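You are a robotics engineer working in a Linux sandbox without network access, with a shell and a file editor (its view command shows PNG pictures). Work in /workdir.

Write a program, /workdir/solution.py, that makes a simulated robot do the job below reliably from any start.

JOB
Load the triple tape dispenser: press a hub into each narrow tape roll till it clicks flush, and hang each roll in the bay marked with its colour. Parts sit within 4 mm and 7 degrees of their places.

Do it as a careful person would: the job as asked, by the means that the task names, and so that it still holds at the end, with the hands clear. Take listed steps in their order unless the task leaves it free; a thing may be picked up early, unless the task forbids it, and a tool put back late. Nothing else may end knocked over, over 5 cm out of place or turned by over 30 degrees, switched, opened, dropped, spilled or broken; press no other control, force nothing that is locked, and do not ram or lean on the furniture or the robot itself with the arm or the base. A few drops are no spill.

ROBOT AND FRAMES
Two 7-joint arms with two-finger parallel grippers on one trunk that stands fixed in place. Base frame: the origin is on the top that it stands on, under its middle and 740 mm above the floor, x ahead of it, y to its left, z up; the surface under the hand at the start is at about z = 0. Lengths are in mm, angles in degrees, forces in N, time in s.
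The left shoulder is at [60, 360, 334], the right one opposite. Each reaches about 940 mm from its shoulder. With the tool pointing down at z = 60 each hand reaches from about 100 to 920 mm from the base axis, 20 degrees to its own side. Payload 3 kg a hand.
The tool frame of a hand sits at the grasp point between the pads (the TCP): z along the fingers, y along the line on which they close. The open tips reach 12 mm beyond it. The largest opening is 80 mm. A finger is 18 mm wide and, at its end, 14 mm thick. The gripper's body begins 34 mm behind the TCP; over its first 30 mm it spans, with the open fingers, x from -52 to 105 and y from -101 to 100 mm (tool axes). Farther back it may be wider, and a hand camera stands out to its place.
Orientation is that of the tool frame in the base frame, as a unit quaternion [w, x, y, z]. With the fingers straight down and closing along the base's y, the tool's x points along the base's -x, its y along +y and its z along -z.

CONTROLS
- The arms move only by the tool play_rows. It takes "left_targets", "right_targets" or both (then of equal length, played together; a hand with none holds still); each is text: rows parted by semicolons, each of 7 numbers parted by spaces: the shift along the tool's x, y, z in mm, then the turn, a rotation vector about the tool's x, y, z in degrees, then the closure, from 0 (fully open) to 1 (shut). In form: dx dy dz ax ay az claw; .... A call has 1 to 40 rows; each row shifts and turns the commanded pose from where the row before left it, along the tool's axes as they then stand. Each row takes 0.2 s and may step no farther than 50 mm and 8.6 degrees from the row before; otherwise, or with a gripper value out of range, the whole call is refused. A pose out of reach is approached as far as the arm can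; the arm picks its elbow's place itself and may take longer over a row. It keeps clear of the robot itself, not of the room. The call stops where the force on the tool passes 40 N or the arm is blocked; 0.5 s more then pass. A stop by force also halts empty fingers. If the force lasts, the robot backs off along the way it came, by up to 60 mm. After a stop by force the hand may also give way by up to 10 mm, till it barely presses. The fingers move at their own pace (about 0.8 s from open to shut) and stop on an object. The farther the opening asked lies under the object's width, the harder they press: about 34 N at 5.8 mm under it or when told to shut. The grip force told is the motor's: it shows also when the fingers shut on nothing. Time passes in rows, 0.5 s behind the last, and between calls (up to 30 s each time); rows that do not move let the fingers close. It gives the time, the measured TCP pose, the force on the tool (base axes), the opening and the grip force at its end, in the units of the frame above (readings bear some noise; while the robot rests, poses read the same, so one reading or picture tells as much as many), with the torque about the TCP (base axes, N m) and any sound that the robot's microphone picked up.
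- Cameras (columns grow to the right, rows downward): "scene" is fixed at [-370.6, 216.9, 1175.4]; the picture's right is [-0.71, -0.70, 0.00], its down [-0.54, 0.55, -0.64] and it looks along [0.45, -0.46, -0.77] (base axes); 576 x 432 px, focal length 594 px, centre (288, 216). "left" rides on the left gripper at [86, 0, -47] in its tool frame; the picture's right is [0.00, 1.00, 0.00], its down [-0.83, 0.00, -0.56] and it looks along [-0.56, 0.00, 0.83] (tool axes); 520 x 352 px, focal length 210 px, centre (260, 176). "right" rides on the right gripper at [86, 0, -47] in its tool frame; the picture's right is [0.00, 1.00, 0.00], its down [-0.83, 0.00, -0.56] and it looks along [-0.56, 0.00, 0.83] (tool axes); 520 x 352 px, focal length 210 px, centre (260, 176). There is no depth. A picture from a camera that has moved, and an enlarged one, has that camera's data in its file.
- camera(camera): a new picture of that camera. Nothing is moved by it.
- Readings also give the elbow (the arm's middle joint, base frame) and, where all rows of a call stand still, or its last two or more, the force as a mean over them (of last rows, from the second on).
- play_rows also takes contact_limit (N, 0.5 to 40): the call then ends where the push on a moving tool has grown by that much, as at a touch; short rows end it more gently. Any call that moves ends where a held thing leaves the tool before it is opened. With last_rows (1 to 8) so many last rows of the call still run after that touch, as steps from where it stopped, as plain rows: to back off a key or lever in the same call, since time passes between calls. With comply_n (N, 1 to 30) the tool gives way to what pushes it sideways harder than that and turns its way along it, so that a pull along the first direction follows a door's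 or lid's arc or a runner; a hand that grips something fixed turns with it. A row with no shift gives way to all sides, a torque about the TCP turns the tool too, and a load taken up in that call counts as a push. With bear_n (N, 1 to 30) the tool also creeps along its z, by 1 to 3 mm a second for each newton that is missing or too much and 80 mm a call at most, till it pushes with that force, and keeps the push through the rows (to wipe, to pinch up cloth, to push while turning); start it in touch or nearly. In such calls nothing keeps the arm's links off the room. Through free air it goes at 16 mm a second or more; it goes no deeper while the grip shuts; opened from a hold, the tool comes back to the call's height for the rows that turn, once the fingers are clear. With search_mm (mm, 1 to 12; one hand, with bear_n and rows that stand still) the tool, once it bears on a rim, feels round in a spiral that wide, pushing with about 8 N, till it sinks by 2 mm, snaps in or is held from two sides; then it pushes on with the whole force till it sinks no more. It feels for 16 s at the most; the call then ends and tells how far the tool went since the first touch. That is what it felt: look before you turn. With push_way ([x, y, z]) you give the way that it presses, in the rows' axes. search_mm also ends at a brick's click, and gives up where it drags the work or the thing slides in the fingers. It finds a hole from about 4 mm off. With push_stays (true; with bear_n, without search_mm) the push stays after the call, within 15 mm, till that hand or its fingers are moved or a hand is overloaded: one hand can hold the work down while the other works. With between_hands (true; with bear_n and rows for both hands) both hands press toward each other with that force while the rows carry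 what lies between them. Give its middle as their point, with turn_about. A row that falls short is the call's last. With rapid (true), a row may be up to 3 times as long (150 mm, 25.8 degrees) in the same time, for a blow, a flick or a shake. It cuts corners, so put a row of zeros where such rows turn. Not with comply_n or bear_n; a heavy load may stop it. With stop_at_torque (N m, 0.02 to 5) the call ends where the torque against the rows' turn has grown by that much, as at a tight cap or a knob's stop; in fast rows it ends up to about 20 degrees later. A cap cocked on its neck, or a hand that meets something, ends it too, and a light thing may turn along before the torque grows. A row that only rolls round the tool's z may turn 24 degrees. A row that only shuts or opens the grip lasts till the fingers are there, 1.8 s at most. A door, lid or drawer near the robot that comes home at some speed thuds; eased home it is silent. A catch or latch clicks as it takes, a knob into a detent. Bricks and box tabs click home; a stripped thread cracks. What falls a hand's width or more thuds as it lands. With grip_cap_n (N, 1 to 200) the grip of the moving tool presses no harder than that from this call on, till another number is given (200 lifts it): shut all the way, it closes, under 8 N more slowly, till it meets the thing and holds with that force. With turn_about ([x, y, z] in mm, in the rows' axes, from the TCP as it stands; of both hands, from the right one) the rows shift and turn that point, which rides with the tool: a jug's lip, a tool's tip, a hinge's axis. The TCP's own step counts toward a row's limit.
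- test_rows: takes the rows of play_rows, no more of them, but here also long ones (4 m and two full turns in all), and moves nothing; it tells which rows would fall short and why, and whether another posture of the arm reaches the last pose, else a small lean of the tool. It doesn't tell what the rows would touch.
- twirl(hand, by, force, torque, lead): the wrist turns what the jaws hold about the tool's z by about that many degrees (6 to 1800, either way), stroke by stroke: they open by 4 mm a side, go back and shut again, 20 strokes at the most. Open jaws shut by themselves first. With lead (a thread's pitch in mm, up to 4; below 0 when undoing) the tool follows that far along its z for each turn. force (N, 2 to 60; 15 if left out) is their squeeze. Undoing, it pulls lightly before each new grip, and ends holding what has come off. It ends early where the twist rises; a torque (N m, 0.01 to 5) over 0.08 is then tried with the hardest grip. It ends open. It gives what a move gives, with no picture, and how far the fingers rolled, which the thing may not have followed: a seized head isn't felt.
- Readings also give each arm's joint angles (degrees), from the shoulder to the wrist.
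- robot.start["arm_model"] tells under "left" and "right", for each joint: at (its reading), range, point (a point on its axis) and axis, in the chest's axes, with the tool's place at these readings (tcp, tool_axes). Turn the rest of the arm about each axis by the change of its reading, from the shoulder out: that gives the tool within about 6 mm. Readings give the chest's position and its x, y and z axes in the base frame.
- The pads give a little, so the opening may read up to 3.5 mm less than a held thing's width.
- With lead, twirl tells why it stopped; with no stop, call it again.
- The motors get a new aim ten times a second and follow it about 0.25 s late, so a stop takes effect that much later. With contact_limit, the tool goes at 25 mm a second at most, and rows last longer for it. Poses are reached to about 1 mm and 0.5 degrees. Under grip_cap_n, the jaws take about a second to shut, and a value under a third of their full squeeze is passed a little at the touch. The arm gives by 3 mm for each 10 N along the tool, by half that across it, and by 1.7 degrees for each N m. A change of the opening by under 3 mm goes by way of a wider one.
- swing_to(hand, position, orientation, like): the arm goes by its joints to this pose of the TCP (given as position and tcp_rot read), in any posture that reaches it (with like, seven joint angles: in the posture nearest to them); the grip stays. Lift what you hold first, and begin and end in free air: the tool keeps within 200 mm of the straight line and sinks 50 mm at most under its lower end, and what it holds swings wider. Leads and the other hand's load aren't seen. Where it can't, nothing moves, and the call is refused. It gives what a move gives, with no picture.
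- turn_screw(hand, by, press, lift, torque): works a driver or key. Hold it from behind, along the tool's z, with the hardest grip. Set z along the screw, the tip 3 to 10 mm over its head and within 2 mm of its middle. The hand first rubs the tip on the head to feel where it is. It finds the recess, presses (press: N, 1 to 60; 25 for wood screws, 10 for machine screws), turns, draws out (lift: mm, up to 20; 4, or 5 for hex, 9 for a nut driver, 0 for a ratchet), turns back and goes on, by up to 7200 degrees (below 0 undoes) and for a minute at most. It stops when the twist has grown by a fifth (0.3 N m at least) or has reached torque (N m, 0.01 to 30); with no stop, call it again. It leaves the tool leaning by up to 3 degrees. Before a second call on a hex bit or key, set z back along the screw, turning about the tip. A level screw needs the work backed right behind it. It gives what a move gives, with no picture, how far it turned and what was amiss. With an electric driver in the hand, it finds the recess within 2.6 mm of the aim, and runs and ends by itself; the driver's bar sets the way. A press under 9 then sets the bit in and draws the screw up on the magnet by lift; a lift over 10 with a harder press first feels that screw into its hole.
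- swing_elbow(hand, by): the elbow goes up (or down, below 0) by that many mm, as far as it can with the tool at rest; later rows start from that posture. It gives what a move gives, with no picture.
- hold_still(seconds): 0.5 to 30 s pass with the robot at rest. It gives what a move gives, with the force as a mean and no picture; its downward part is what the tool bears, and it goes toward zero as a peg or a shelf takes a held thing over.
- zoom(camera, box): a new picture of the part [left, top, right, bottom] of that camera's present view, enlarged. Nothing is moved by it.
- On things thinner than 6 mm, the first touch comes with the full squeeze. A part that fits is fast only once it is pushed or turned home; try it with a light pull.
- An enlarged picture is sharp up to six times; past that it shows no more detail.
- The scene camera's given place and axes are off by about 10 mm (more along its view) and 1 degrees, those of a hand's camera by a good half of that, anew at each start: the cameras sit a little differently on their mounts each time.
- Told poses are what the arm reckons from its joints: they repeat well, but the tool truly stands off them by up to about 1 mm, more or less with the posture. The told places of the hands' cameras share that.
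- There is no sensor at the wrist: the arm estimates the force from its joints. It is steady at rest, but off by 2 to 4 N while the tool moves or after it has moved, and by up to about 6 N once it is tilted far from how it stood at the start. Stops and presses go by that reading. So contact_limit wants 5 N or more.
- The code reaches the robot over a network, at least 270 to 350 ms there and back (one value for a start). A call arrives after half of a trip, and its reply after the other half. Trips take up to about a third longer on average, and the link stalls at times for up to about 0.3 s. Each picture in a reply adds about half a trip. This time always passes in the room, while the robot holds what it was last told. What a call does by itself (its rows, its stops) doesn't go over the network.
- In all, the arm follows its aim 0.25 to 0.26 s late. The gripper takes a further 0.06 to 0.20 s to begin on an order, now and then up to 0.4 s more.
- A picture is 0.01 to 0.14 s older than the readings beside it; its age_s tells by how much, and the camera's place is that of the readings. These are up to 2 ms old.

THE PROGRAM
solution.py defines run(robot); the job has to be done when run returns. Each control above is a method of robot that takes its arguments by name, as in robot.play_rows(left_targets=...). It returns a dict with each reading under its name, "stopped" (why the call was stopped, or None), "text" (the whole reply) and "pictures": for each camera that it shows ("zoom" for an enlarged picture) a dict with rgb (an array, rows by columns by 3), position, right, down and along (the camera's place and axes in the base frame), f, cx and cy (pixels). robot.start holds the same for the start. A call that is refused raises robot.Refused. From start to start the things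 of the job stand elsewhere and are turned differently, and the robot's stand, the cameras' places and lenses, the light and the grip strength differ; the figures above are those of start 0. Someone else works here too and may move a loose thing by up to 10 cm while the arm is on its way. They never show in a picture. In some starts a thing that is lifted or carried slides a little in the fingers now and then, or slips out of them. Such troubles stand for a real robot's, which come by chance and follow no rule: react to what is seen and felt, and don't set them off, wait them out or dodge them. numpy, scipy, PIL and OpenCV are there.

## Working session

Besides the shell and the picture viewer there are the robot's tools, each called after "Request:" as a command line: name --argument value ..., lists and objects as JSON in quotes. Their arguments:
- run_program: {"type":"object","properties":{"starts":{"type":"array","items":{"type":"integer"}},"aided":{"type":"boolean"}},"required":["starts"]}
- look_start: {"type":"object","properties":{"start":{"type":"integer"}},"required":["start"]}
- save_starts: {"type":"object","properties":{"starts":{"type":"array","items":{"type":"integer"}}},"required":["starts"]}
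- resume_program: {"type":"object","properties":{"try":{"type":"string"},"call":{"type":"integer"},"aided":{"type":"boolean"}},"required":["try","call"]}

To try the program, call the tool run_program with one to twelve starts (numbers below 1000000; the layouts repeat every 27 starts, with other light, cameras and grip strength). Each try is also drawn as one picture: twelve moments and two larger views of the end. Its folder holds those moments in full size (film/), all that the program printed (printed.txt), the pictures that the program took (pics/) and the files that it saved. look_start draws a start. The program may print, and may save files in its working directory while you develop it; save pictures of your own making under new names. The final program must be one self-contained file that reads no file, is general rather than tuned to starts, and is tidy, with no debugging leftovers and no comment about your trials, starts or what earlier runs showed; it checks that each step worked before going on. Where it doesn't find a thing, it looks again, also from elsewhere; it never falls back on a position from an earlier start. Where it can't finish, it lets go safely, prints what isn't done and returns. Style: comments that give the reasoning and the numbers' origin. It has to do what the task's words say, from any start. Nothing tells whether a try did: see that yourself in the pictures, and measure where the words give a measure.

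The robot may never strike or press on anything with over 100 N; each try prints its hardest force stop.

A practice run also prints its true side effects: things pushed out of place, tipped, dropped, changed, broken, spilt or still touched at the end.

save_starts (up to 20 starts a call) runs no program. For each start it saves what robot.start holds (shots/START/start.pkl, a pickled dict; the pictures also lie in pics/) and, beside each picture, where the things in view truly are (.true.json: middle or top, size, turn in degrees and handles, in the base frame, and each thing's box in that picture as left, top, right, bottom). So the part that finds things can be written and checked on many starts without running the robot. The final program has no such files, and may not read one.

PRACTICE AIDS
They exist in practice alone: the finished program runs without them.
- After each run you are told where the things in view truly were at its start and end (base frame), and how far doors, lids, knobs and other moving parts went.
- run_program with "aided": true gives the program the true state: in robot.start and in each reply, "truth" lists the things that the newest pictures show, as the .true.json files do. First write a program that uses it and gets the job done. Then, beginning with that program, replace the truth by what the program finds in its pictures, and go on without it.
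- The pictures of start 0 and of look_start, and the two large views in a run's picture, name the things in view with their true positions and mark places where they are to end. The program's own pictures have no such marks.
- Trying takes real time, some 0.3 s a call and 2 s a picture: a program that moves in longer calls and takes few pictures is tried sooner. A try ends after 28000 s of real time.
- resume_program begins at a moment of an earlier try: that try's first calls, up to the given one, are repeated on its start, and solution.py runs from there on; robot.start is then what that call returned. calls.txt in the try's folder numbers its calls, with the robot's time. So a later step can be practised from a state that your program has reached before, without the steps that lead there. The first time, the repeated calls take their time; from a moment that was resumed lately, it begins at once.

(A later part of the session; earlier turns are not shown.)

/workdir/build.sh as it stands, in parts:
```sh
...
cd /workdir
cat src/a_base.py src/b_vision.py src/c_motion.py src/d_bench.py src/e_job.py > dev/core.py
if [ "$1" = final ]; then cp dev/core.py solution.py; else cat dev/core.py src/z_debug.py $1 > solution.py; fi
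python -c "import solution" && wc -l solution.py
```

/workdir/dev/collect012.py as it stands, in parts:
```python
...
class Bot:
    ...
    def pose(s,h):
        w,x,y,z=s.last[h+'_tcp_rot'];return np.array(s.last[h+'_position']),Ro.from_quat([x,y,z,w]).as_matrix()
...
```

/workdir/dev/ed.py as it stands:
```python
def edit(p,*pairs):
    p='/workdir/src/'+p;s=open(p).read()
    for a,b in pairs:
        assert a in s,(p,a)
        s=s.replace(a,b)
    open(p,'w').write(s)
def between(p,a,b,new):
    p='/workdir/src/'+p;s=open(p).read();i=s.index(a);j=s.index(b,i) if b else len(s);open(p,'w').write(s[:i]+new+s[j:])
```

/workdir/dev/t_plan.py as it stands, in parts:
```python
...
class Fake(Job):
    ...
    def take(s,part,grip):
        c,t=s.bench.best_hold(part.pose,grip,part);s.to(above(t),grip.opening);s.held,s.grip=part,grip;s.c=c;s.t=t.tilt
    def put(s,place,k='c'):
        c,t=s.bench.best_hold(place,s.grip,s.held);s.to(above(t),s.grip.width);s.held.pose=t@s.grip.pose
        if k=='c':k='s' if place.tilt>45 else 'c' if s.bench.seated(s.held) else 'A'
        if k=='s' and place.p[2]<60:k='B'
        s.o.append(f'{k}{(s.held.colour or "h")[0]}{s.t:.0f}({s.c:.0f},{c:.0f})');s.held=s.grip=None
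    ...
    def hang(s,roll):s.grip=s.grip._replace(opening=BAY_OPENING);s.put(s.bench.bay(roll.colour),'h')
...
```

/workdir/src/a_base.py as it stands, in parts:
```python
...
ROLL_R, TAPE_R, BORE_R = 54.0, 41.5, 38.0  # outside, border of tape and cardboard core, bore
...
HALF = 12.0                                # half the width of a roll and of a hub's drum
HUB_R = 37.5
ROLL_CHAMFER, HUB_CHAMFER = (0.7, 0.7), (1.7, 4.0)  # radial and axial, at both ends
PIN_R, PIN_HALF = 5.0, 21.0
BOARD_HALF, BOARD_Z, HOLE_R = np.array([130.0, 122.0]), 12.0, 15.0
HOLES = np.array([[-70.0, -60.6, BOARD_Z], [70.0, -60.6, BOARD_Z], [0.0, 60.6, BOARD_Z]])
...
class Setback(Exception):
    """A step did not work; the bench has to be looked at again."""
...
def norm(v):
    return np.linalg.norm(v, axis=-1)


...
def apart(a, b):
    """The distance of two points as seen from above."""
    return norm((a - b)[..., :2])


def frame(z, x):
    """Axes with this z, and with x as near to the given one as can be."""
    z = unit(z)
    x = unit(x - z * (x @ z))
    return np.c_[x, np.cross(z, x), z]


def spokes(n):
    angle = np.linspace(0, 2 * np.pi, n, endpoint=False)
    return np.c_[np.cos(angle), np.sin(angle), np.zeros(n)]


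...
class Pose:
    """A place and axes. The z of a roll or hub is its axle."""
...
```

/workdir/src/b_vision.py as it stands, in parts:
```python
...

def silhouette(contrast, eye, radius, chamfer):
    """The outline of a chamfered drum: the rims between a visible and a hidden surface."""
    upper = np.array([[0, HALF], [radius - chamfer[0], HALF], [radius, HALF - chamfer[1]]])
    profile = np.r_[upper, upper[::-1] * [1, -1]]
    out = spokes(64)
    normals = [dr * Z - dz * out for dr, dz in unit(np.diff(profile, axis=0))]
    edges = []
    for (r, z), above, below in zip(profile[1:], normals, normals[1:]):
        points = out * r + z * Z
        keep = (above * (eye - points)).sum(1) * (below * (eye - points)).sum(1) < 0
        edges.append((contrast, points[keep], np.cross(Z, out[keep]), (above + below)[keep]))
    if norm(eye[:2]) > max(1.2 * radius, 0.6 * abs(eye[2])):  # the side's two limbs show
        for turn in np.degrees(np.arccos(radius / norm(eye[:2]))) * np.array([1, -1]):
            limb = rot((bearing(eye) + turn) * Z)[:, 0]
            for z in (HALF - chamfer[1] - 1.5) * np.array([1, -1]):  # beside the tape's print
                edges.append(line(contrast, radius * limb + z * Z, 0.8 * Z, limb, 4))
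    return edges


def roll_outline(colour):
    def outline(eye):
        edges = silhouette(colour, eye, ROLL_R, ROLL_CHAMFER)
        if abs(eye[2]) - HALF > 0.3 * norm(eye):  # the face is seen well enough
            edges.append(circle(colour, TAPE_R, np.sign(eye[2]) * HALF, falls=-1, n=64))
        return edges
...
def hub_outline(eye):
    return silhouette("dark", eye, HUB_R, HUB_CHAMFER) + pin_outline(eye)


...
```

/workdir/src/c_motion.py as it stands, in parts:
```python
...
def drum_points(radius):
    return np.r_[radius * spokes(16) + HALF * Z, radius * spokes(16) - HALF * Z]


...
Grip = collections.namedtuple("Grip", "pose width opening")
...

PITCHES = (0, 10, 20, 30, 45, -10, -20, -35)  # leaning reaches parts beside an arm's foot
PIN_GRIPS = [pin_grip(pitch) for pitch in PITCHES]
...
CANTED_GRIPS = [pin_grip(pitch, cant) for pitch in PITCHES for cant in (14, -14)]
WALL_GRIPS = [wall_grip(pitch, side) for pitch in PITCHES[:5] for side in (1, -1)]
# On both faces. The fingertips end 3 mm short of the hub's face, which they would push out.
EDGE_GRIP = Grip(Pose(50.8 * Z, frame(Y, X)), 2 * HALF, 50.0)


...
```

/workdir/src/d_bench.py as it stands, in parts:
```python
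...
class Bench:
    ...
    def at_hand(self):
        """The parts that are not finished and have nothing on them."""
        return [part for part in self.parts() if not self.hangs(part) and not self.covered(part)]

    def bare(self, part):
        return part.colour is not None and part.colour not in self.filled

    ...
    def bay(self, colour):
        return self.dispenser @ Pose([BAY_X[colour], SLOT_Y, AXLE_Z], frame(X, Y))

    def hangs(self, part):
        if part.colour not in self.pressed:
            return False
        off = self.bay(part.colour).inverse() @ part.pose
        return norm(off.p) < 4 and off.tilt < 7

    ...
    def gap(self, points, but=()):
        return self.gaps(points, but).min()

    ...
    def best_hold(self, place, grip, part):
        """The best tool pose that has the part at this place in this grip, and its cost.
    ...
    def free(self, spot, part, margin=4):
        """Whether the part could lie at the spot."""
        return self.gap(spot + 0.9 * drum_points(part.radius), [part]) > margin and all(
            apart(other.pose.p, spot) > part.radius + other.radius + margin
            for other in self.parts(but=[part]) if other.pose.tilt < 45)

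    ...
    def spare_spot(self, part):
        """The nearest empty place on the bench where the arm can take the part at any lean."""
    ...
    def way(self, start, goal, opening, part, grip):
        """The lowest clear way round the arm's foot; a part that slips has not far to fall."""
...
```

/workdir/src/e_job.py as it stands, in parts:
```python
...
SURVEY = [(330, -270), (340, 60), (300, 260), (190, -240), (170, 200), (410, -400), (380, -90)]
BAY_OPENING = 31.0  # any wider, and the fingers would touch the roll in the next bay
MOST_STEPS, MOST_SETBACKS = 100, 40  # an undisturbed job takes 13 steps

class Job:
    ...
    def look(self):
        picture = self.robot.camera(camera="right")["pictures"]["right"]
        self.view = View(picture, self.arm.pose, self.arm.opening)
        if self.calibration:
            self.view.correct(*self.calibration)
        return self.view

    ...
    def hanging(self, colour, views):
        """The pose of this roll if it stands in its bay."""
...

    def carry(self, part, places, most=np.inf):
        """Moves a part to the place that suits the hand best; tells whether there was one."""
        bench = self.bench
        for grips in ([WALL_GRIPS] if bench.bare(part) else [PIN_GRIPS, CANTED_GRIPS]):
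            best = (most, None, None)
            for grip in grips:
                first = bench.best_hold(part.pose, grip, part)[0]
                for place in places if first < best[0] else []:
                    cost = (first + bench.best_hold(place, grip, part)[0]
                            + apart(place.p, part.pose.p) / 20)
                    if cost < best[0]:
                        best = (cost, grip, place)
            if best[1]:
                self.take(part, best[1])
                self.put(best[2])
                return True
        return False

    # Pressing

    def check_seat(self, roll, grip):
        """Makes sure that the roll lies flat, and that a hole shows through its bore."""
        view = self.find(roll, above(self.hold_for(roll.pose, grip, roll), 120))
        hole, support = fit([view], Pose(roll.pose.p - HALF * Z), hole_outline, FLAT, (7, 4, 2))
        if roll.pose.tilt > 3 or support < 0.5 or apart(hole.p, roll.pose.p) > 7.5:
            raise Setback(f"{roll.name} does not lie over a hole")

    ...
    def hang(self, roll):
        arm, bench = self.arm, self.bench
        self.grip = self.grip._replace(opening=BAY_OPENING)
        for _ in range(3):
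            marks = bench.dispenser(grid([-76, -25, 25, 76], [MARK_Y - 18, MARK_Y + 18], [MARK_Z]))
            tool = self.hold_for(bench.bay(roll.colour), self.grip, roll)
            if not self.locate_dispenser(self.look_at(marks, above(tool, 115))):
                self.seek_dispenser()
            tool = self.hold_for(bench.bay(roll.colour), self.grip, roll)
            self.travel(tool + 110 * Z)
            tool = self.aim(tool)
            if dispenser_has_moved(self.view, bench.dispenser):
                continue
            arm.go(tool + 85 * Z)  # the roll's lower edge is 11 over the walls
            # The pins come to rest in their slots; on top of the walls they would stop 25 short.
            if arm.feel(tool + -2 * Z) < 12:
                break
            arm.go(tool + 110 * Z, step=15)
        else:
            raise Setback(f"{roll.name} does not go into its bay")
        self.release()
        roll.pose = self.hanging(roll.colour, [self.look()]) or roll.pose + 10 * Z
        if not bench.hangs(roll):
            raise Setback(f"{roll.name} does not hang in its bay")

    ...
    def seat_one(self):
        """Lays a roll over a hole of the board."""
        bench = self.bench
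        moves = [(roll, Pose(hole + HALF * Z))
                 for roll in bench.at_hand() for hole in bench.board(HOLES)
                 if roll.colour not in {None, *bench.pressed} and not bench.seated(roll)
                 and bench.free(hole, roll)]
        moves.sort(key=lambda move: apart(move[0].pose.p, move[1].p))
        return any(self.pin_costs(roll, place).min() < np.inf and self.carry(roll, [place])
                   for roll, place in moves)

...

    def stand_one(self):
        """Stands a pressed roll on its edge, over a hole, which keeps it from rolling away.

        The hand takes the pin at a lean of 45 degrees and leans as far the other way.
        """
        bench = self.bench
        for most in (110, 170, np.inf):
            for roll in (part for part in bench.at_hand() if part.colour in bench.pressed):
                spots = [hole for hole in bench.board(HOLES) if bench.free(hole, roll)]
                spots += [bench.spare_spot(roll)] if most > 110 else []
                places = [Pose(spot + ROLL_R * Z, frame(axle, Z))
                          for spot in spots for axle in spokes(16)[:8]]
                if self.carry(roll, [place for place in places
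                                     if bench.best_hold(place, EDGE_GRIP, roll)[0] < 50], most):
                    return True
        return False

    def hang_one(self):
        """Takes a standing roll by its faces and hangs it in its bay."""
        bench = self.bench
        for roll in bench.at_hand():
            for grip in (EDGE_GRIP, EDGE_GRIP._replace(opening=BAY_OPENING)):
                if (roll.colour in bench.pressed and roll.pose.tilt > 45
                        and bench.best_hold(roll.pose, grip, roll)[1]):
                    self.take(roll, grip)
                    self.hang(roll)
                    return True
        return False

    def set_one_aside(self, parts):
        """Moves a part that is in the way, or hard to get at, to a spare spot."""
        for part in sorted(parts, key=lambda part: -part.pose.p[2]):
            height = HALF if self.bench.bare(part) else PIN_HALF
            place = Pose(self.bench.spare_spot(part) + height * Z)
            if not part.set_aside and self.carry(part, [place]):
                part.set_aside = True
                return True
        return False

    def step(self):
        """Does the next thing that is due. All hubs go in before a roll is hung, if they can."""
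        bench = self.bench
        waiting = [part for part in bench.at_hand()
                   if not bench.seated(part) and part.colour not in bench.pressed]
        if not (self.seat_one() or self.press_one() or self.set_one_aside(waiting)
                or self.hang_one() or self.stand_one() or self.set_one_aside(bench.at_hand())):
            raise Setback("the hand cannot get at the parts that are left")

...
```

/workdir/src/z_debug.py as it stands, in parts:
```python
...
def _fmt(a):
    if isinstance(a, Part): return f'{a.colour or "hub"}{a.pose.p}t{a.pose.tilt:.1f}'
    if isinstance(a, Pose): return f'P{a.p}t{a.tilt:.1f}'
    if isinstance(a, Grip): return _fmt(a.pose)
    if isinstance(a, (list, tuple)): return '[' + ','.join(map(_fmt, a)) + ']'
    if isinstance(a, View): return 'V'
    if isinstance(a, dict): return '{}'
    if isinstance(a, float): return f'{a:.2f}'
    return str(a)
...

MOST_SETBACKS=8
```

```bash
cd /workdir/dev && python - <<'EOF'
from ed import *
edit('z_debug.py',("    if isinstance(a, Part): return","    if isinstance(a, Part) and a.pose is None: return a.name\n    if isinstance(a, Part): return"))
edit('a_base.py',('''ROLL_CHAMFER, HUB_CHAMFER = (0.7, 0.7), (1.7, 4.0)  # radial and axial, at both ends
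''','''# The corners of the chamfers at their rims, as radius and height.
ROLL_RIM, HUB_RIM = [(53.3, 11.7), (ROLL_R, 11.0)], [(35.8, HALF), (HUB_R, 8.0)]
'''))
edit('b_vision.py',('def silhouette(contrast, eye, radius, chamfer):','def silhouette(contrast, eye, rim):'),
('''    upper = np.array([[0, HALF], [radius - chamfer[0], HALF], [radius, HALF - chamfer[1]]])
''','''    radius, side = rim[1]
    upper = np.array([(0, rim[0][1]), *rim])
'''),
('for z in (HALF - chamfer[1] - 1.5) * np.array([1, -1]):  # beside','for z in (side - 1.5, 1.5 - side):  # beside'),
('silhouette(colour, eye, ROLL_R, ROLL_CHAMFER)','silhouette(colour, eye, ROLL_RIM)'),
('silhouette("dark", eye, HUB_R, HUB_CHAMFER)','silhouette("dark", eye, HUB_RIM)'))
edit('c_motion.py',('''# On both faces. The fingertips end 3 mm short of the hub's face, which they would push out.
EDGE_GRIP = Grip(Pose(50.8 * Z, frame(Y, X)), 2 * HALF, 50.0)
''',''),
('''PITCHES = (0,''','''def edge_grips(radius):
    """On both faces of a standing part. On a roll the fingertips end 3.5 mm short of the hub's
    face, as they would push the hub out of its catch."""
    return [Grip(Pose((radius - 2.7) * Z, frame(Y, X)), 2 * HALF, opening)
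            for opening in (50.0, BAY_OPENING)]


BAY_OPENING = 31.0  # any wider, and the fingers would touch the roll in the next bay
PITCHES = (0,'''))
edit('d_bench.py',('return norm(off.p) < 4 and off.tilt < 7','return norm(off.p) < 8 and off.tilt < 7  # with a pin out of its slot it is 12 or more off'))
edit('e_job.py',('''BAY_OPENING = 31.0  # any wider, and the fingers would touch the roll in the next bay
''',''))
between('e_job.py','    def carry(','    # Pressing','''    def carry(self, part, places, most=np.inf):
        """Moves a part to the best of the places, given with their costs; tells if one would do."""
        bench = self.bench
        choices = [WALL_GRIPS] if bench.bare(part) else [PIN_GRIPS, CANTED_GRIPS]
        for grips in (*choices, edge_grips(part.radius)):
            best = (most, None, None)
            for grip in grips:
                first = bench.best_hold(part.pose, grip, part)[0]
                for place, cost in places.items():
                    cost += first + apart(place.p, part.pose.p) / 20
                    if cost < best[0]:
                        cost += bench.best_hold(place, grip, part)[0]
                    if cost < best[0]:
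                        best = (cost, grip, place)
            if best[1]:
                self.take(part, best[1])
                self.put(best[2])
                return True
        return False

''')
edit('e_job.py',('self.carry(roll, [place])\n','self.carry(roll, {place: 0})\n'))
between('e_job.py','    def stand_one(','    def step(','''    def stand_one(self):
        """Stands a pressed roll on its edge: the hand takes the pin at a lean of 45 degrees, and
        leans as far the other way. It stands 30 beside a free hole, so wholly on the board."""
        bench = self.bench
        rolls = [part for part in bench.at_hand() if part.colour in bench.pressed]
        for most, roll in itertools.product((90, 150, np.inf), rolls):
            spots = [hole for hole in bench.board(HOLES) if bench.free(hole, roll)]
            spots += [bench.spare_spot(roll)] if most > 90 else []
            places = [Pose(spot + ROLL_R * Z + 30 * axle, frame(axle, Z))
                      for spot in spots for axle in spokes(16)]
            if self.carry(roll, {place: bench.best_hold(place, edge_grips(ROLL_R)[0], roll)[0]
                                 for place in places
                                 if bench.gap(place(drum_points(ROLL_R)), [roll]) > 10}, most):
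                return True
        return False

    def hang_one(self):
        """Takes a standing roll by its faces and hangs it in its bay."""
        bench = self.bench
        for roll, grip in itertools.product(bench.at_hand(), edge_grips(ROLL_R)):
            if (roll.colour in bench.pressed and roll.pose.tilt > 45
                    and bench.best_hold(roll.pose, grip, roll)[1]):
                self.take(roll, grip)
                self.hang(roll)
                return True
        return False

    def set_one_aside(self, parts):
        """Moves a part that is in the way, or hard to get at, to a spare spot.

        It is laid flat, unless it can only be taken by its faces, as in a bay.
        """
        for part in sorted(parts, key=lambda part: -part.pose.p[2]):
            spot = self.bench.spare_spot(part)
            places = {Pose(spot + part.radius * Z, frame(axle, Z)): 100 for axle in spokes(8)[:4]}
            places[Pose(spot + (HALF if self.bench.bare(part) else PIN_HALF) * Z)] = 0
            if not part.set_aside and self.carry(part, places):
                part.set_aside = True
                return True
        return False

''')
edit('e_job.py',('''        roll.pose = self.hanging(roll.colour, [self.look()]) or roll.pose + 10 * Z
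''','''        roll.pose = self.hanging(roll.colour, [self.look()]) or roll.pose + 25 * Z
        if arm.sounds[-1:] == ["pop"]:
            bench.pressed.discard(roll.colour)
            raise Setback(f"the hub has come loose in {roll.name}")
'''))
edit('z_debug.py',('MOST_SETBACKS=8','MOST_SETBACKS=10'))
EOF
cd .. && ./build.sh && (timeout 200 python dev/t_plan.py 0 2 8 > /tmp/p0.txt 2>&1 &) ; cd /workdir; timeout 200 python dev/t_plan.py 3 9 19; sleep 8; cat /tmp/p0.txt
```

```text
1600 solution.py
3 13s max3 gap-20 elbow41 ik0 cr0(0,2) cg30(12,16) cy45(30,23) pr0(0,3) pg45(18,18) py20(30,16) sr45(18,23) hr10(4,6) sg45(18,24) hg10(4,17) sy45(18,23) hy10(4,15)
9 13s max3 gap-20 elbow99 ik0 cr0(3,3) cy45(22,22) cg0(0,2) pr10(4,6) pg10(4,5) py45(18,19) sr45(18,24) hr0(6,9) sg45(18,24) hg0(5,21) sy45(19,24) hy10(5,21)
19 14s max3 gap-21 elbow6 ik0 cr0(1,0) cg45(28,22) pr0(0,0) pg20(11,11) py0(1,1) sr45(19,27) hr0(0,3) sg45(18,27) hg0(0,15) sy45(19,23) hy0(2,15)
0 12s max3 gap-21 elbow99 ik0 cg0(1,0) cr0(0,0) cy30(15,13) pr0(7,0) pg30(13,12) py30(13,12) sr45(18,23) hr0(1,8) sg45(18,23) hg0(1,19) sy45(18,23) hy0(0,19)
2 14s max3 gap-20 elbow48 ik0 cr0(4,0) cg10(5,5) pr0(0,0) pg20(9,11) py10(4,7) sr45(21,25) hr0(0,3) sg45(18,25) hg0(0,15) sy45(18,24) hy10(7,15)
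8 15s max3 gap-20 elbow33 ik0 cr0(0,1) cy0(2,2) cg30(15,12) pr0(0,1) pg20(9,10) py0(0,2) sr45(28,27) hr0(1,2) sg45(18,27) hg0(1,15) sy45(18,23) hy0(3,15)
```

Request:
run_program --starts '[1,29,30,31,32,33,35,36,37,38,39,40]' --aided true

```text
start 1: the program ran to its end; ended at 489 s after 264 calls; force stops 0; side effects: none; picture: runs/021_start1/film.png
truly, at the start (base frame, mm): triple tape dispenser middle [266.0, -153.0, 46.0], turned -87.0 degrees; narrow red tape roll middle [373.0, -588.0, 24.0], turned -133.0 degrees; narrow green tape roll middle [196.0, -554.0, 21.0], turned -52.0 degrees; narrow yellow tape roll middle [262.0, -374.0, 24.0], turned -173.0 degrees; tape hub middle [194.0, 107.0, 24.0], turned 95.0 degrees; tape hub middle [293.0, 62.0, 24.0], turned 95.0 degrees; tape hub middle [205.0, 0.0, 24.0], turned 95.0 degrees; tape loading leaflet middle [591.0, -70.0, 133.0], turned -85.0 degrees; tape roll board middle [341.0, -462.0, 6.0], turned -93.0 degrees
truly, at the end (base frame, mm): triple tape dispenser middle [266.0, -153.0, 46.0], turned -87.0 degrees; narrow red tape roll middle [300.0, -102.0, 70.0], turned 3.0 degrees; narrow green tape roll middle [302.0, -151.0, 70.0], turned 3.0 degrees; narrow yellow tape roll middle [304.0, -200.0, 70.0], turned 3.0 degrees; tape hub middle [302.0, -151.0, 70.0], turned -177.0 degrees; tape hub middle [300.0, -102.0, 70.0], turned -177.0 degrees; tape hub middle [304.0, -200.0, 70.0], turned -177.0 degrees; tape loading leaflet middle [591.0, -70.0, 133.0], turned -85.0 degrees; hub board middle [246.0, 58.0, 6.0], turned -85.0 degrees; steel roller middle [300.0, 213.0, 23.0], turned 90.0 degrees
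Setback: the right hand did not get there (stopped in row 5 (right hand): the held thing left the tool; the commanded pose is now the measured one)

start 29: the program ran to its end; ended at 789 s after 415 calls; force stops 1, the hardest at 40 N; side effects: none; picture: runs/021_start29/film.png
truly, at the start (base frame, mm): triple tape dispenser middle [268.0, 19.0, 46.0], turned -87.0 degrees; narrow red tape roll middle [465.0, -282.0, 24.0], turned 6.0 degrees; narrow green tape roll middle [330.0, -408.0, 20.0], turned -56.0 degrees; narrow yellow tape roll middle [288.0, -182.0, 24.0], turned -162.0 degrees; tape hub middle [257.0, 318.0, 24.0], turned 78.0 degrees; tape hub middle [337.0, 245.0, 24.0], turned 78.0 degrees; tape hub middle [234.0, 212.0, 24.0], turned 78.0 degrees; tape loading leaflet middle [614.0, 30.0, 133.0], turned -90.0 degrees; tape roll board middle [358.0, -243.0, 6.0], turned -82.0 degrees; hub board middle [291.0, 255.0, 6.0], turned -102.0 degrees; steel roller middle [300.0, 413.0, 23.0], turned 90.0 degrees; steel roller middle [300.0, 475.0, 23.0], turned 90.0 degrees; roller board middle [300.0, 475.0, 7.0], turned -90.0 degrees; rubber roller middle [300.0, 537.0, 23.0], turned 90.0 degrees
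truly, at the end (base frame, mm): triple tape dispenser middle [268.0, 19.0, 46.0], turned -87.0 degrees; narrow red tape roll middle [301.0, 71.0, 70.0], turned 4.0 degrees; narrow green tape roll middle [303.0, 21.0, 70.0], turned 4.0 degrees; narrow yellow tape roll middle [307.0, -29.0, 70.0], turned -177.0 degrees; tape hub middle [303.0, 21.0, 70.0], turned -176.0 degrees; tape hub middle [307.0, -29.0, 70.0], turned 3.0 degrees; tape hub middle [301.0, 71.0, 70.0], turned 4.0 degrees; hub board middle [291.0, 255.0, 6.0], turned -102.0 degrees; tape loading leaflet middle [614.0, 30.0, 133.0], turned -90.0 degrees; tape roll board middle [358.0, -243.0, 6.0], turned -82.0 degrees
Setback: the right hand did not get there (stopped in row 22 (right hand): the arm was blocked (forearm on something outside); the commanded pose is now the measured one)
Setback: the right hand did not get there (stopped in row 26 (right hand): the arm was blocked (forearm on something outside); the commanded pose is now the measured one)
Setback: the right hand did not get there (stopped in row 1 (right hand): the arm was blocked (forearm on something outside); the commanded pose is now the measured one)
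Setback: the green roll does not sit in the hand as it should
Setback: not found: the green roll
Setback: the yellow roll has moved
Setback: the right hand did not get there (stopped in row 29 (right hand): the arm was blocked (forearm on something outside); the commanded pose is now the measured one)
Setback: the yellow roll has moved

start 30: the program ran to its end; ended at 754 s after 395 calls; force stops 0; side effects: none; picture: runs/021_start30/film.png
truly, at the start (base frame, mm): triple tape dispenser middle [197.0, 30.0, 46.0], turned 96.0 degrees; narrow red tape roll middle [357.0, -179.0, 24.0], turned -110.0 degrees; narrow green tape roll middle [289.0, -386.0, 22.0], turned -101.0 degrees; narrow yellow tape roll middle [144.0, -208.0, 20.0], turned 151.0 degrees; tape hub middle [151.0, 250.0, 21.0], turned 176.0 degrees; tape hub middle [351.0, 267.0, 24.0], turned 87.0 degrees; tape hub middle [255.0, 217.0, 24.0], turned 87.0 degrees; tape loading leaflet middle [563.0, 107.0, 133.0], turned -90.0 degrees; hub board middle [304.0, 269.0, 6.0], turned -93.0 degrees; steel roller middle [300.0, 413.0, 23.0], turned 90.0 degrees; steel roller middle [300.0, 475.0, 23.0], turned 90.0 degrees
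truly, at the end (base frame, mm): triple tape dispenser middle [197.0, 30.0, 46.0], turned 96.0 degrees; narrow red tape roll middle [167.0, -23.0, 70.0], turned -174.0 degrees; narrow green tape roll middle [163.0, 25.0, 70.0], turned -174.0 degrees; narrow yellow tape roll middle [157.0, 76.0, 70.0], turned 6.0 degrees; tape hub middle [157.0, 76.0, 70.0], turned -174.0 degrees; tape hub middle [167.0, -23.0, 70.0], turned -174.0 degrees; tape hub middle [163.0, 25.0, 70.0], turned 6.0 degrees; tape loading leaflet middle [563.0, 107.0, 133.0], turned -90.0 degrees; hub board middle [304.0, 269.0, 6.0], turned -93.0 degrees; steel roller middle [300.0, 413.0, 23.0], turned 90.0 degrees
Setback: the red roll has moved
Setback: the red roll has moved
Setback: the dispenser's marks are not in sight
Setback: the dispenser's marks are not in sight
Setback: the dispenser's marks are not in sight
Setback: the dispenser's marks are not in sight

start 31: the program ran to its end; ended at 472 s after 250 calls; force stops 0; side effects: none; picture: runs/021_start31/film.png
truly, at the start (base frame, mm): triple tape dispenser middle [326.0, -352.0, 46.0], turned -91.0 degrees; narrow red tape roll middle [404.0, -512.0, 24.0], turned -83.0 degrees; narrow green tape roll middle [269.0, -761.0, 20.0], turned 103.0 degrees; narrow yellow tape roll middle [119.0, -550.0, 19.0], turned -130.0 degrees; tape hub middle [197.0, -66.0, 24.0], turned 87.0 degrees; tape hub middle [288.0, -124.0, 24.0], turned 87.0 degrees; tape hub middle [192.0, -174.0, 24.0], turned 87.0 degrees; tape loading leaflet middle [582.0, -325.0, 133.0], turned -90.0 degrees; steel roller middle [300.0, 13.0, 23.0], turned 90.0 degrees; tape roll board middle [286.0, -602.0, 6.0], turned -89.0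 degrees; steel roller middle [300.0, 75.0, 23.0], turned 90.0 degrees
truly, at the end (base frame, mm): triple tape dispenser middle [326.0, -352.0, 46.0], turned -91.0 degrees; narrow red tape roll middle [361.0, -302.0, 70.0], turned -1.0 degrees; narrow green tape roll middle [361.0, -354.0, 70.0], turned 178.0 degrees; narrow yellow tape roll middle [360.0, -402.0, 70.0], turned -1.0 degrees; tape hub middle [361.0, -354.0, 70.0], turned 178.0 degrees; tape hub middle [361.0, -302.0, 70.0], turned 179.0 degrees; tape hub middle [360.0, -402.0, 70.0], turned 179.0 degrees; tape loading leaflet middle [582.0, -325.0, 133.0], turned -90.0 degrees; hub board middle [241.0, -122.0, 6.0], turned -93.0 degrees; steel roller middle [300.0, 13.0, 23.0], turned 90.0 degrees
Setback: the yellow roll has moved

start 32: the program ran to its end; ended at 494 s after 258 calls; force stops 0; side effects: none; picture: runs/021_start32/film.png
truly, at the start (base frame, mm): triple tape dispenser middle [355.0, 28.0, 46.0], turned -96.0 degrees; narrow red tape roll middle [426.0, -324.0, 24.0], turned 5.0 degrees; narrow green tape roll middle [250.0, -377.0, 20.0], turned 43.0 degrees; narrow yellow tape roll middle [268.0, -149.0, 24.0], turned -178.0 degrees; tape hub middle [257.0, 323.0, 24.0], turned 76.0 degrees; tape hub middle [335.0, 248.0, 24.0], turned 76.0 degrees; tape hub middle [231.0, 218.0, 24.0], turned 76.0 degrees; tape loading leaflet middle [598.0, -30.0, 133.0], turned -88.0 degrees; steel roller middle [300.0, 413.0, 23.0], turned 90.0 degrees; hub board middle [289.0, 259.0, 6.0], turned -104.0 degrees; steel roller middle [300.0, 475.0, 23.0], turned 90.0 degrees; roller board middle [300.0, 475.0, 7.0], turned -90.0 degrees; rubber roller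 middle [300.0, 537.0, 23.0], turned 90.0 degrees; tape roll board middle [318.0, -227.0, 6.0], turned -98.0 degrees; thumb nut middle [450.0, 645.0, 8.0], turned 90.0 degrees
truly, at the end (base frame, mm): triple tape dispenser middle [355.0, 28.0, 46.0], turned -96.0 degrees; narrow red tape roll middle [396.0, 74.0, 70.0], turned -6.0 degrees; narrow green tape roll middle [390.0, 25.0, 70.0], turned 175.0 degrees; narrow yellow tape roll middle [385.0, -25.0, 70.0], turned -6.0 degrees; tape hub middle [385.0, -25.0, 70.0], turned 174.0 degrees; tape hub middle [390.0, 25.0, 70.0], turned -5.0 degrees; tape hub middle [396.0, 74.0, 70.0], turned -6.0 degrees; hub board middle [289.0, 259.0, 6.0], turned -104.0 degrees; tape loading leaflet middle [598.0, -30.0, 133.0], turned -88.0 degrees; steel roller middle [300.0, 413.0, 23.0], turned 90.0 degrees; tape roll board middle [318.0, -227.0, 6.0], turned -98.0 degrees
Setback: the yellow roll is no longer where it was
Setback: the yellow roll has moved
Setback: the hand cannot get at the parts that are left

start 33: the program ran to its end; ended at 540 s after 291 calls; force stops 0; side effects: none; picture: runs/021_start33/film.png
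truly, at the start (base frame, mm): triple tape dispenser middle [309.0, 30.0, 46.0], turned -81.0 degrees; narrow red tape roll middle [408.0, -264.0, 24.0], turned -69.0 degrees; narrow green tape roll middle [279.0, -375.0, 24.0], turned 122.0 degrees; narrow yellow tape roll middle [205.0, -224.0, 24.0], turned -143.0 degrees; tape hub middle [251.0, 328.0, 24.0], turned 86.0 degrees; tape hub middle [341.0, 267.0, 24.0], turned 86.0 degrees; tape hub middle [243.0, 220.0, 24.0], turned 86.0 degrees; tape loading leaflet middle [591.0, 57.0, 133.0], turned -85.0 degrees; steel roller middle [300.0, 413.0, 23.0], turned 90.0 degrees; hub board middle [294.0, 271.0, 6.0], turned -94.0 degrees; steel roller middle [300.0, 475.0, 23.0], turned 90.0 degrees; roller board middle [300.0, 475.0, 7.0], turned -90.0 degrees; rubber roller middle [300.0, 537.0, 23.0], turned 90.0 degrees; tape roll board middle [291.0, -259.0, 6.0], turned -63.0 degrees
truly, at the end (base frame, mm): triple tape dispenser middle [309.0, 30.0, 46.0], turned -81.0 degrees; narrow red tape roll middle [336.0, 85.0, 70.0], turned 9.0 degrees; narrow green tape roll middle [343.0, 35.0, 70.0], turned -171.0 degrees; narrow yellow tape roll middle [351.0, -15.0, 70.0], turned 8.0 degrees; tape hub middle [351.0, -15.0, 70.0], turned -172.0 degrees; tape hub middle [336.0, 85.0, 70.0], turned -171.0 degrees; tape hub middle [343.0, 35.0, 70.0], turned -171.0 degrees; tape loading leaflet middle [591.0, 57.0, 133.0], turned -85.0 degrees; hub board middle [294.0, 271.0, 6.0], turned -94.0 degrees; steel roller middle [300.0, 413.0, 23.0], turned 90.0 degrees
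Setback: the right hand did not get there (stopped in row 1 (right hand): the arm was blocked; the commanded pose is now the measured one)
Setback: the right hand did not get there (stopped in row 2 (right hand): the arm was blocked (forearm on something outside); the commanded pose is now the measured one)
Setback: the right hand did not get there (stopped in row 2 (right hand): the arm was blocked (forearm on something outside); the commanded pose is now the measured one)

start 35: the program ran to its end; ended at 654 s after 332 calls; force stops 1, the hardest at 40 N; side effects: none; picture: runs/021_start35/film.png
truly, at the start (base frame, mm): triple tape dispenser middle [333.0, 42.0, 46.0], turned 90.0 degrees; narrow red tape roll middle [415.0, -176.0, 24.0], turned 44.0 degrees; narrow green tape roll middle [239.0, -316.0, 21.0], turned -3.0 degrees; narrow yellow tape roll middle [237.0, -140.0, 22.0], turned 143.0 degrees; tape hub middle [276.0, 306.0, 24.0], turned 94.0 degrees; tape hub middle [374.0, 259.0, 24.0], turned 94.0 degrees; tape hub middle [284.0, 198.0, 24.0], turned 94.0 degrees; tape loading leaflet middle [613.0, -68.0, 133.0], turned -89.0 degrees; tape roll board middle [372.0, -213.0, 6.0], turned -90.0 degrees; steel roller middle [300.0, 413.0, 23.0], turned 90.0 degrees; hub board middle [327.0, 256.0, 6.0], turned -86.0 degrees; steel roller middle [300.0, 475.0, 23.0], turned 90.0 degrees; roller board middle [300.0, 475.0, 7.0], turned -90.0 degrees
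truly, at the end (base frame, mm): triple tape dispenser middle [333.0, 42.0, 46.0], turned 90.0 degrees; narrow red tape roll middle [298.0, -5.0, 70.0], turned 0.0 degrees; narrow green tape roll middle [298.0, 44.0, 70.0], turned 0.0 degrees; narrow yellow tape roll middle [224.0, -89.0, 21.0], turned -16.0 degrees; tape hub middle [224.0, -89.0, 21.0], turned -113.0 degrees; tape hub middle [298.0, -5.0, 70.0], turned 0.0 degrees; tape roll board middle [376.0, -222.0, 6.0], turned -91.0 degrees; hub board middle [327.0, 256.0, 6.0], turned -86.0 degrees; tape loading leaflet middle [613.0, -68.0, 133.0], turned -89.0 degrees
Setback: the yellow roll has moved
Setback: the right hand did not get there (stopped in row 5 (right hand): the arm was blocked (forearm on something outside); the commanded pose is now the measured one)
Setback: the right hand did not get there (stopped in row 5 (right hand): the arm was blocked (forearm on something outside); the commanded pose is now the measured one)
Setback: the right hand did not get there (stopped in row 6 (right hand): the arm was blocked (forearm on something outside); the commanded pose is now the measured one)
Setback: the right hand did not get there (stopped in row 4 (right hand): the force on the tool passed its limit at 40 N (the readings are from after the stop); the commanded pose is now the measured one)
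Setback: the right hand did not get there (None)
Setback: the right hand did not get there (None)
Setback: the right hand did not get there (None)
Setback: the right hand did not get there (None)
Setback: the right hand did not get there (None)
Not done: no roll hangs in these bays: yellow

start 36: the program ran to its end; ended at 472 s after 245 calls; force stops 0; side effects: none; picture: runs/021_start36/film.png
truly, at the start (base frame, mm): triple tape dispenser middle [310.0, -329.0, 46.0], turned -90.0 degrees; narrow red tape roll middle [291.0, -540.0, 24.0], turned 62.0 degrees; narrow green tape roll middle [178.0, -728.0, 22.0], turned -175.0 degrees; narrow yellow tape roll middle [95.0, -600.0, 24.0], turned 98.0 degrees; tape hub middle [173.0, -31.0, 24.0], turned 84.0 degrees; tape hub middle [261.0, -94.0, 24.0], turned 84.0 degrees; tape hub middle [162.0, -138.0, 24.0], turned 84.0 degrees; tape loading leaflet middle [545.0, -254.0, 133.0], turned -90.0 degrees; tape roll board middle [197.0, -587.0, 6.0], turned -88.0 degrees; steel roller middle [250.0, 63.0, 23.0], turned 90.0 degrees
truly, at the end (base frame, mm): triple tape dispenser middle [310.0, -329.0, 46.0], turned -90.0 degrees; narrow red tape roll middle [344.0, -280.0, 70.0], turned 180.0 degrees; narrow green tape roll middle [345.0, -329.0, 70.0], turned 0.0 degrees; narrow yellow tape roll middle [344.0, -380.0, 70.0], turned 0.0 degrees; tape hub middle [345.0, -329.0, 70.0], turned 180.0 degrees; tape hub middle [344.0, -280.0, 70.0], turned 180.0 degrees; tape hub middle [344.0, -380.0, 70.0], turned 180.0 degrees; tape loading leaflet middle [545.0, -254.0, 133.0], turned -90.0 degrees; hub board middle [214.0, -89.0, 6.0], turned -96.0 degrees

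start 37: the program ran to its end; ended at 558 s after 307 calls; force stops 0; side effects: none; picture: runs/021_start37/film.png
truly, at the start (base frame, mm): triple tape dispenser middle [296.0, -265.0, 46.0], turned -83.0 degrees; narrow red tape roll middle [432.0, -529.0, 24.0], turned -13.0 degrees; narrow green tape roll middle [229.0, -691.0, 20.0], turned 123.0 degrees; narrow yellow tape roll middle [187.0, -517.0, 19.0], turned 13.0 degrees; tape hub middle [336.0, 24.0, 24.0], turned 93.0 degrees; tape hub middle [434.0, -24.0, 24.0], turned 93.0 degrees; tape hub middle [343.0, -84.0, 24.0], turned 93.0 degrees; tape loading leaflet middle [618.0, -264.0, 133.0], turned -89.0 degrees; hub board middle [387.0, -27.0, 6.0], turned -87.0 degrees; steel roller middle [300.0, 113.0, 23.0], turned 90.0 degrees
truly, at the end (base frame, mm): triple tape dispenser middle [296.0, -265.0, 46.0], turned -83.0 degrees; narrow red tape roll middle [325.0, -211.0, 70.0], turned -173.0 degrees; narrow green tape roll middle [330.0, -260.0, 70.0], turned 7.0 degrees; narrow yellow tape roll middle [337.0, -311.0, 70.0], turned -173.0 degrees; tape hub middle [330.0, -260.0, 70.0], turned -173.0 degrees; tape hub middle [325.0, -211.0, 70.0], turned 7.0 degrees; tape hub middle [337.0, -311.0, 70.0], turned -173.0 degrees; hub board middle [387.0, -27.0, 6.0], turned -87.0 degrees; tape loading leaflet middle [618.0, -264.0, 133.0], turned -89.0 degrees; steel roller middle [300.0, 113.0, 23.0], turned 90.0 degrees
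Setback: the right hand did not get there (stopped in row 1 (right hand): the held thing left the tool; the commanded pose is now the measured one)
Setback: the right hand did not get there (stopped in row 1 (right hand): the held thing left the tool; the commanded pose is now the measured one)
Setback: the red roll has moved

start 38: the program ran to its end; ended at 489 s after 252 calls; force stops 0; side effects: none; picture: runs/021_start38/film.png
truly, at the start (base frame, mm): triple tape dispenser middle [308.0, -314.0, 46.0], turned -89.0 degrees; narrow red tape roll middle [397.0, -668.0, 24.0], turned -17.0 degrees; narrow green tape roll middle [174.0, -741.0, 20.0], turned 135.0 degrees; narrow yellow tape roll middle [140.0, -549.0, 19.0], turned -38.0 degrees; tape hub middle [267.0, -35.0, 24.0], turned 95.0 degrees; tape hub middle [365.0, -82.0, 24.0], turned 95.0 degrees; tape hub middle [276.0, -143.0, 24.0], turned 95.0 degrees; tape loading leaflet middle [557.0, -261.0, 133.0], turned -94.0 degrees; hub board middle [318.0, -85.0, 6.0], turned -85.0 degrees; tape roll board middle [299.0, -603.0, 6.0], turned -89.0 degrees; steel roller middle [250.0, 63.0, 23.0], turned 90.0 degrees
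truly, at the end (base frame, mm): triple tape dispenser middle [308.0, -314.0, 46.0], turned -89.0 degrees; narrow red tape roll middle [343.0, -264.0, 70.0], turned 0.0 degrees; narrow green tape roll middle [343.0, -314.0, 70.0], turned 0.0 degrees; narrow yellow tape roll middle [344.0, -364.0, 70.0], turned -180.0 degrees; tape hub middle [343.0, -264.0, 70.0], turned -179.0 degrees; tape hub middle [343.0, -314.0, 70.0], turned -180.0 degrees; tape hub middle [344.0, -364.0, 70.0], turned -180.0 degrees; tape loading leaflet middle [557.0, -261.0, 133.0], turned -94.0 degrees; hub board middle [318.0, -85.0, 6.0], turned -85.0 degrees; steel roller middle [250.0, 63.0, 23.0], turned 90.0 degrees
Setback: the yellow roll has moved

start 39: the program ran to its end; ended at 487 s after 240 calls; force stops 0; side effects: none; picture: runs/021_start39/film.png
truly, at the start (base frame, mm): triple tape dispenser middle [278.0, -64.0, 46.0], turned 93.0 degrees; narrow red tape roll middle [443.0, -455.0, 24.0], turned 108.0 degrees; narrow green tape roll middle [240.0, -510.0, 20.0], turned -101.0 degrees; narrow yellow tape roll middle [283.0, -293.0, 24.0], turned -169.0 degrees; tape hub middle [189.0, 223.0, 24.0], turned 81.0 degrees; tape hub middle [273.0, 154.0, 24.0], turned 81.0 degrees; tape hub middle [171.0, 117.0, 24.0], turned 81.0 degrees; tape loading leaflet middle [591.0, -38.0, 133.0], turned -90.0 degrees; tape roll board middle [345.0, -362.0, 6.0], turned -89.0 degrees; steel roller middle [300.0, 313.0, 23.0], turned 90.0 degrees; hub board middle [227.0, 162.0, 6.0], turned -99.0 degrees
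truly, at the end (base frame, mm): triple tape dispenser middle [278.0, -64.0, 46.0], turned 93.0 degrees; narrow red tape roll middle [245.0, -115.0, 70.0], turned 3.0 degrees; narrow green tape roll middle [244.0, -66.0, 70.0], turned 3.0 degrees; narrow yellow tape roll middle [240.0, -15.0, 70.0], turned 3.0 degrees; tape hub middle [245.0, -115.0, 70.0], turned -177.0 degrees; tape hub middle [240.0, -15.0, 70.0], turned 3.0 degrees; tape hub middle [244.0, -66.0, 70.0], turned 3.0 degrees; tape loading leaflet middle [591.0, -38.0, 133.0], turned -90.0 degrees; hub board middle [227.0, 162.0, 6.0], turned -99.0 degrees; steel roller middle [300.0, 313.0, 23.0], turned 90.0 degrees

start 40: the program ran to its end; ended at 483 s after 257 calls; force stops 0; side effects: none; picture: runs/021_start40/film.png
truly, at the start (base frame, mm): triple tape dispenser middle [288.0, -188.0, 46.0], turned -91.0 degrees; narrow red tape roll middle [425.0, -544.0, 24.0], turned 94.0 degrees; narrow green tape roll middle [246.0, -587.0, 22.0], turned 80.0 degrees; narrow yellow tape roll middle [240.0, -428.0, 24.0], turned -89.0 degrees; tape hub middle [265.0, 82.0, 24.0], turned 93.0 degrees; tape hub middle [96.0, -170.0, 21.0], turned 97.0 degrees; tape hub middle [270.0, -25.0, 24.0], turned 93.0 degrees; tape loading leaflet middle [599.0, -174.0, 133.0], turned -93.0 degrees; tape roll board middle [325.0, -456.0, 6.0], turned -98.0 degrees; hub board middle [314.0, 31.0, 6.0], turned -87.0 degrees
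truly, at the end (base frame, mm): triple tape dispenser middle [288.0, -188.0, 46.0], turned -91.0 degrees; narrow red tape roll middle [323.0, -139.0, 70.0], turned -1.0 degrees; narrow green tape roll middle [322.0, -187.0, 70.0], turned 179.0 degrees; narrow yellow tape roll middle [322.0, -238.0, 70.0], turned -1.0 degrees; tape hub middle [323.0, -139.0, 70.0], turned 179.0 degrees; tape hub middle [322.0, -238.0, 70.0], turned 179.0 degrees; tape hub middle [322.0, -187.0, 70.0], turned 179.0 degrees; tape loading leaflet middle [599.0, -174.0, 133.0], turned -93.0 degrees; hub board middle [314.0, 31.0, 6.0], turned -87.0 degrees
```

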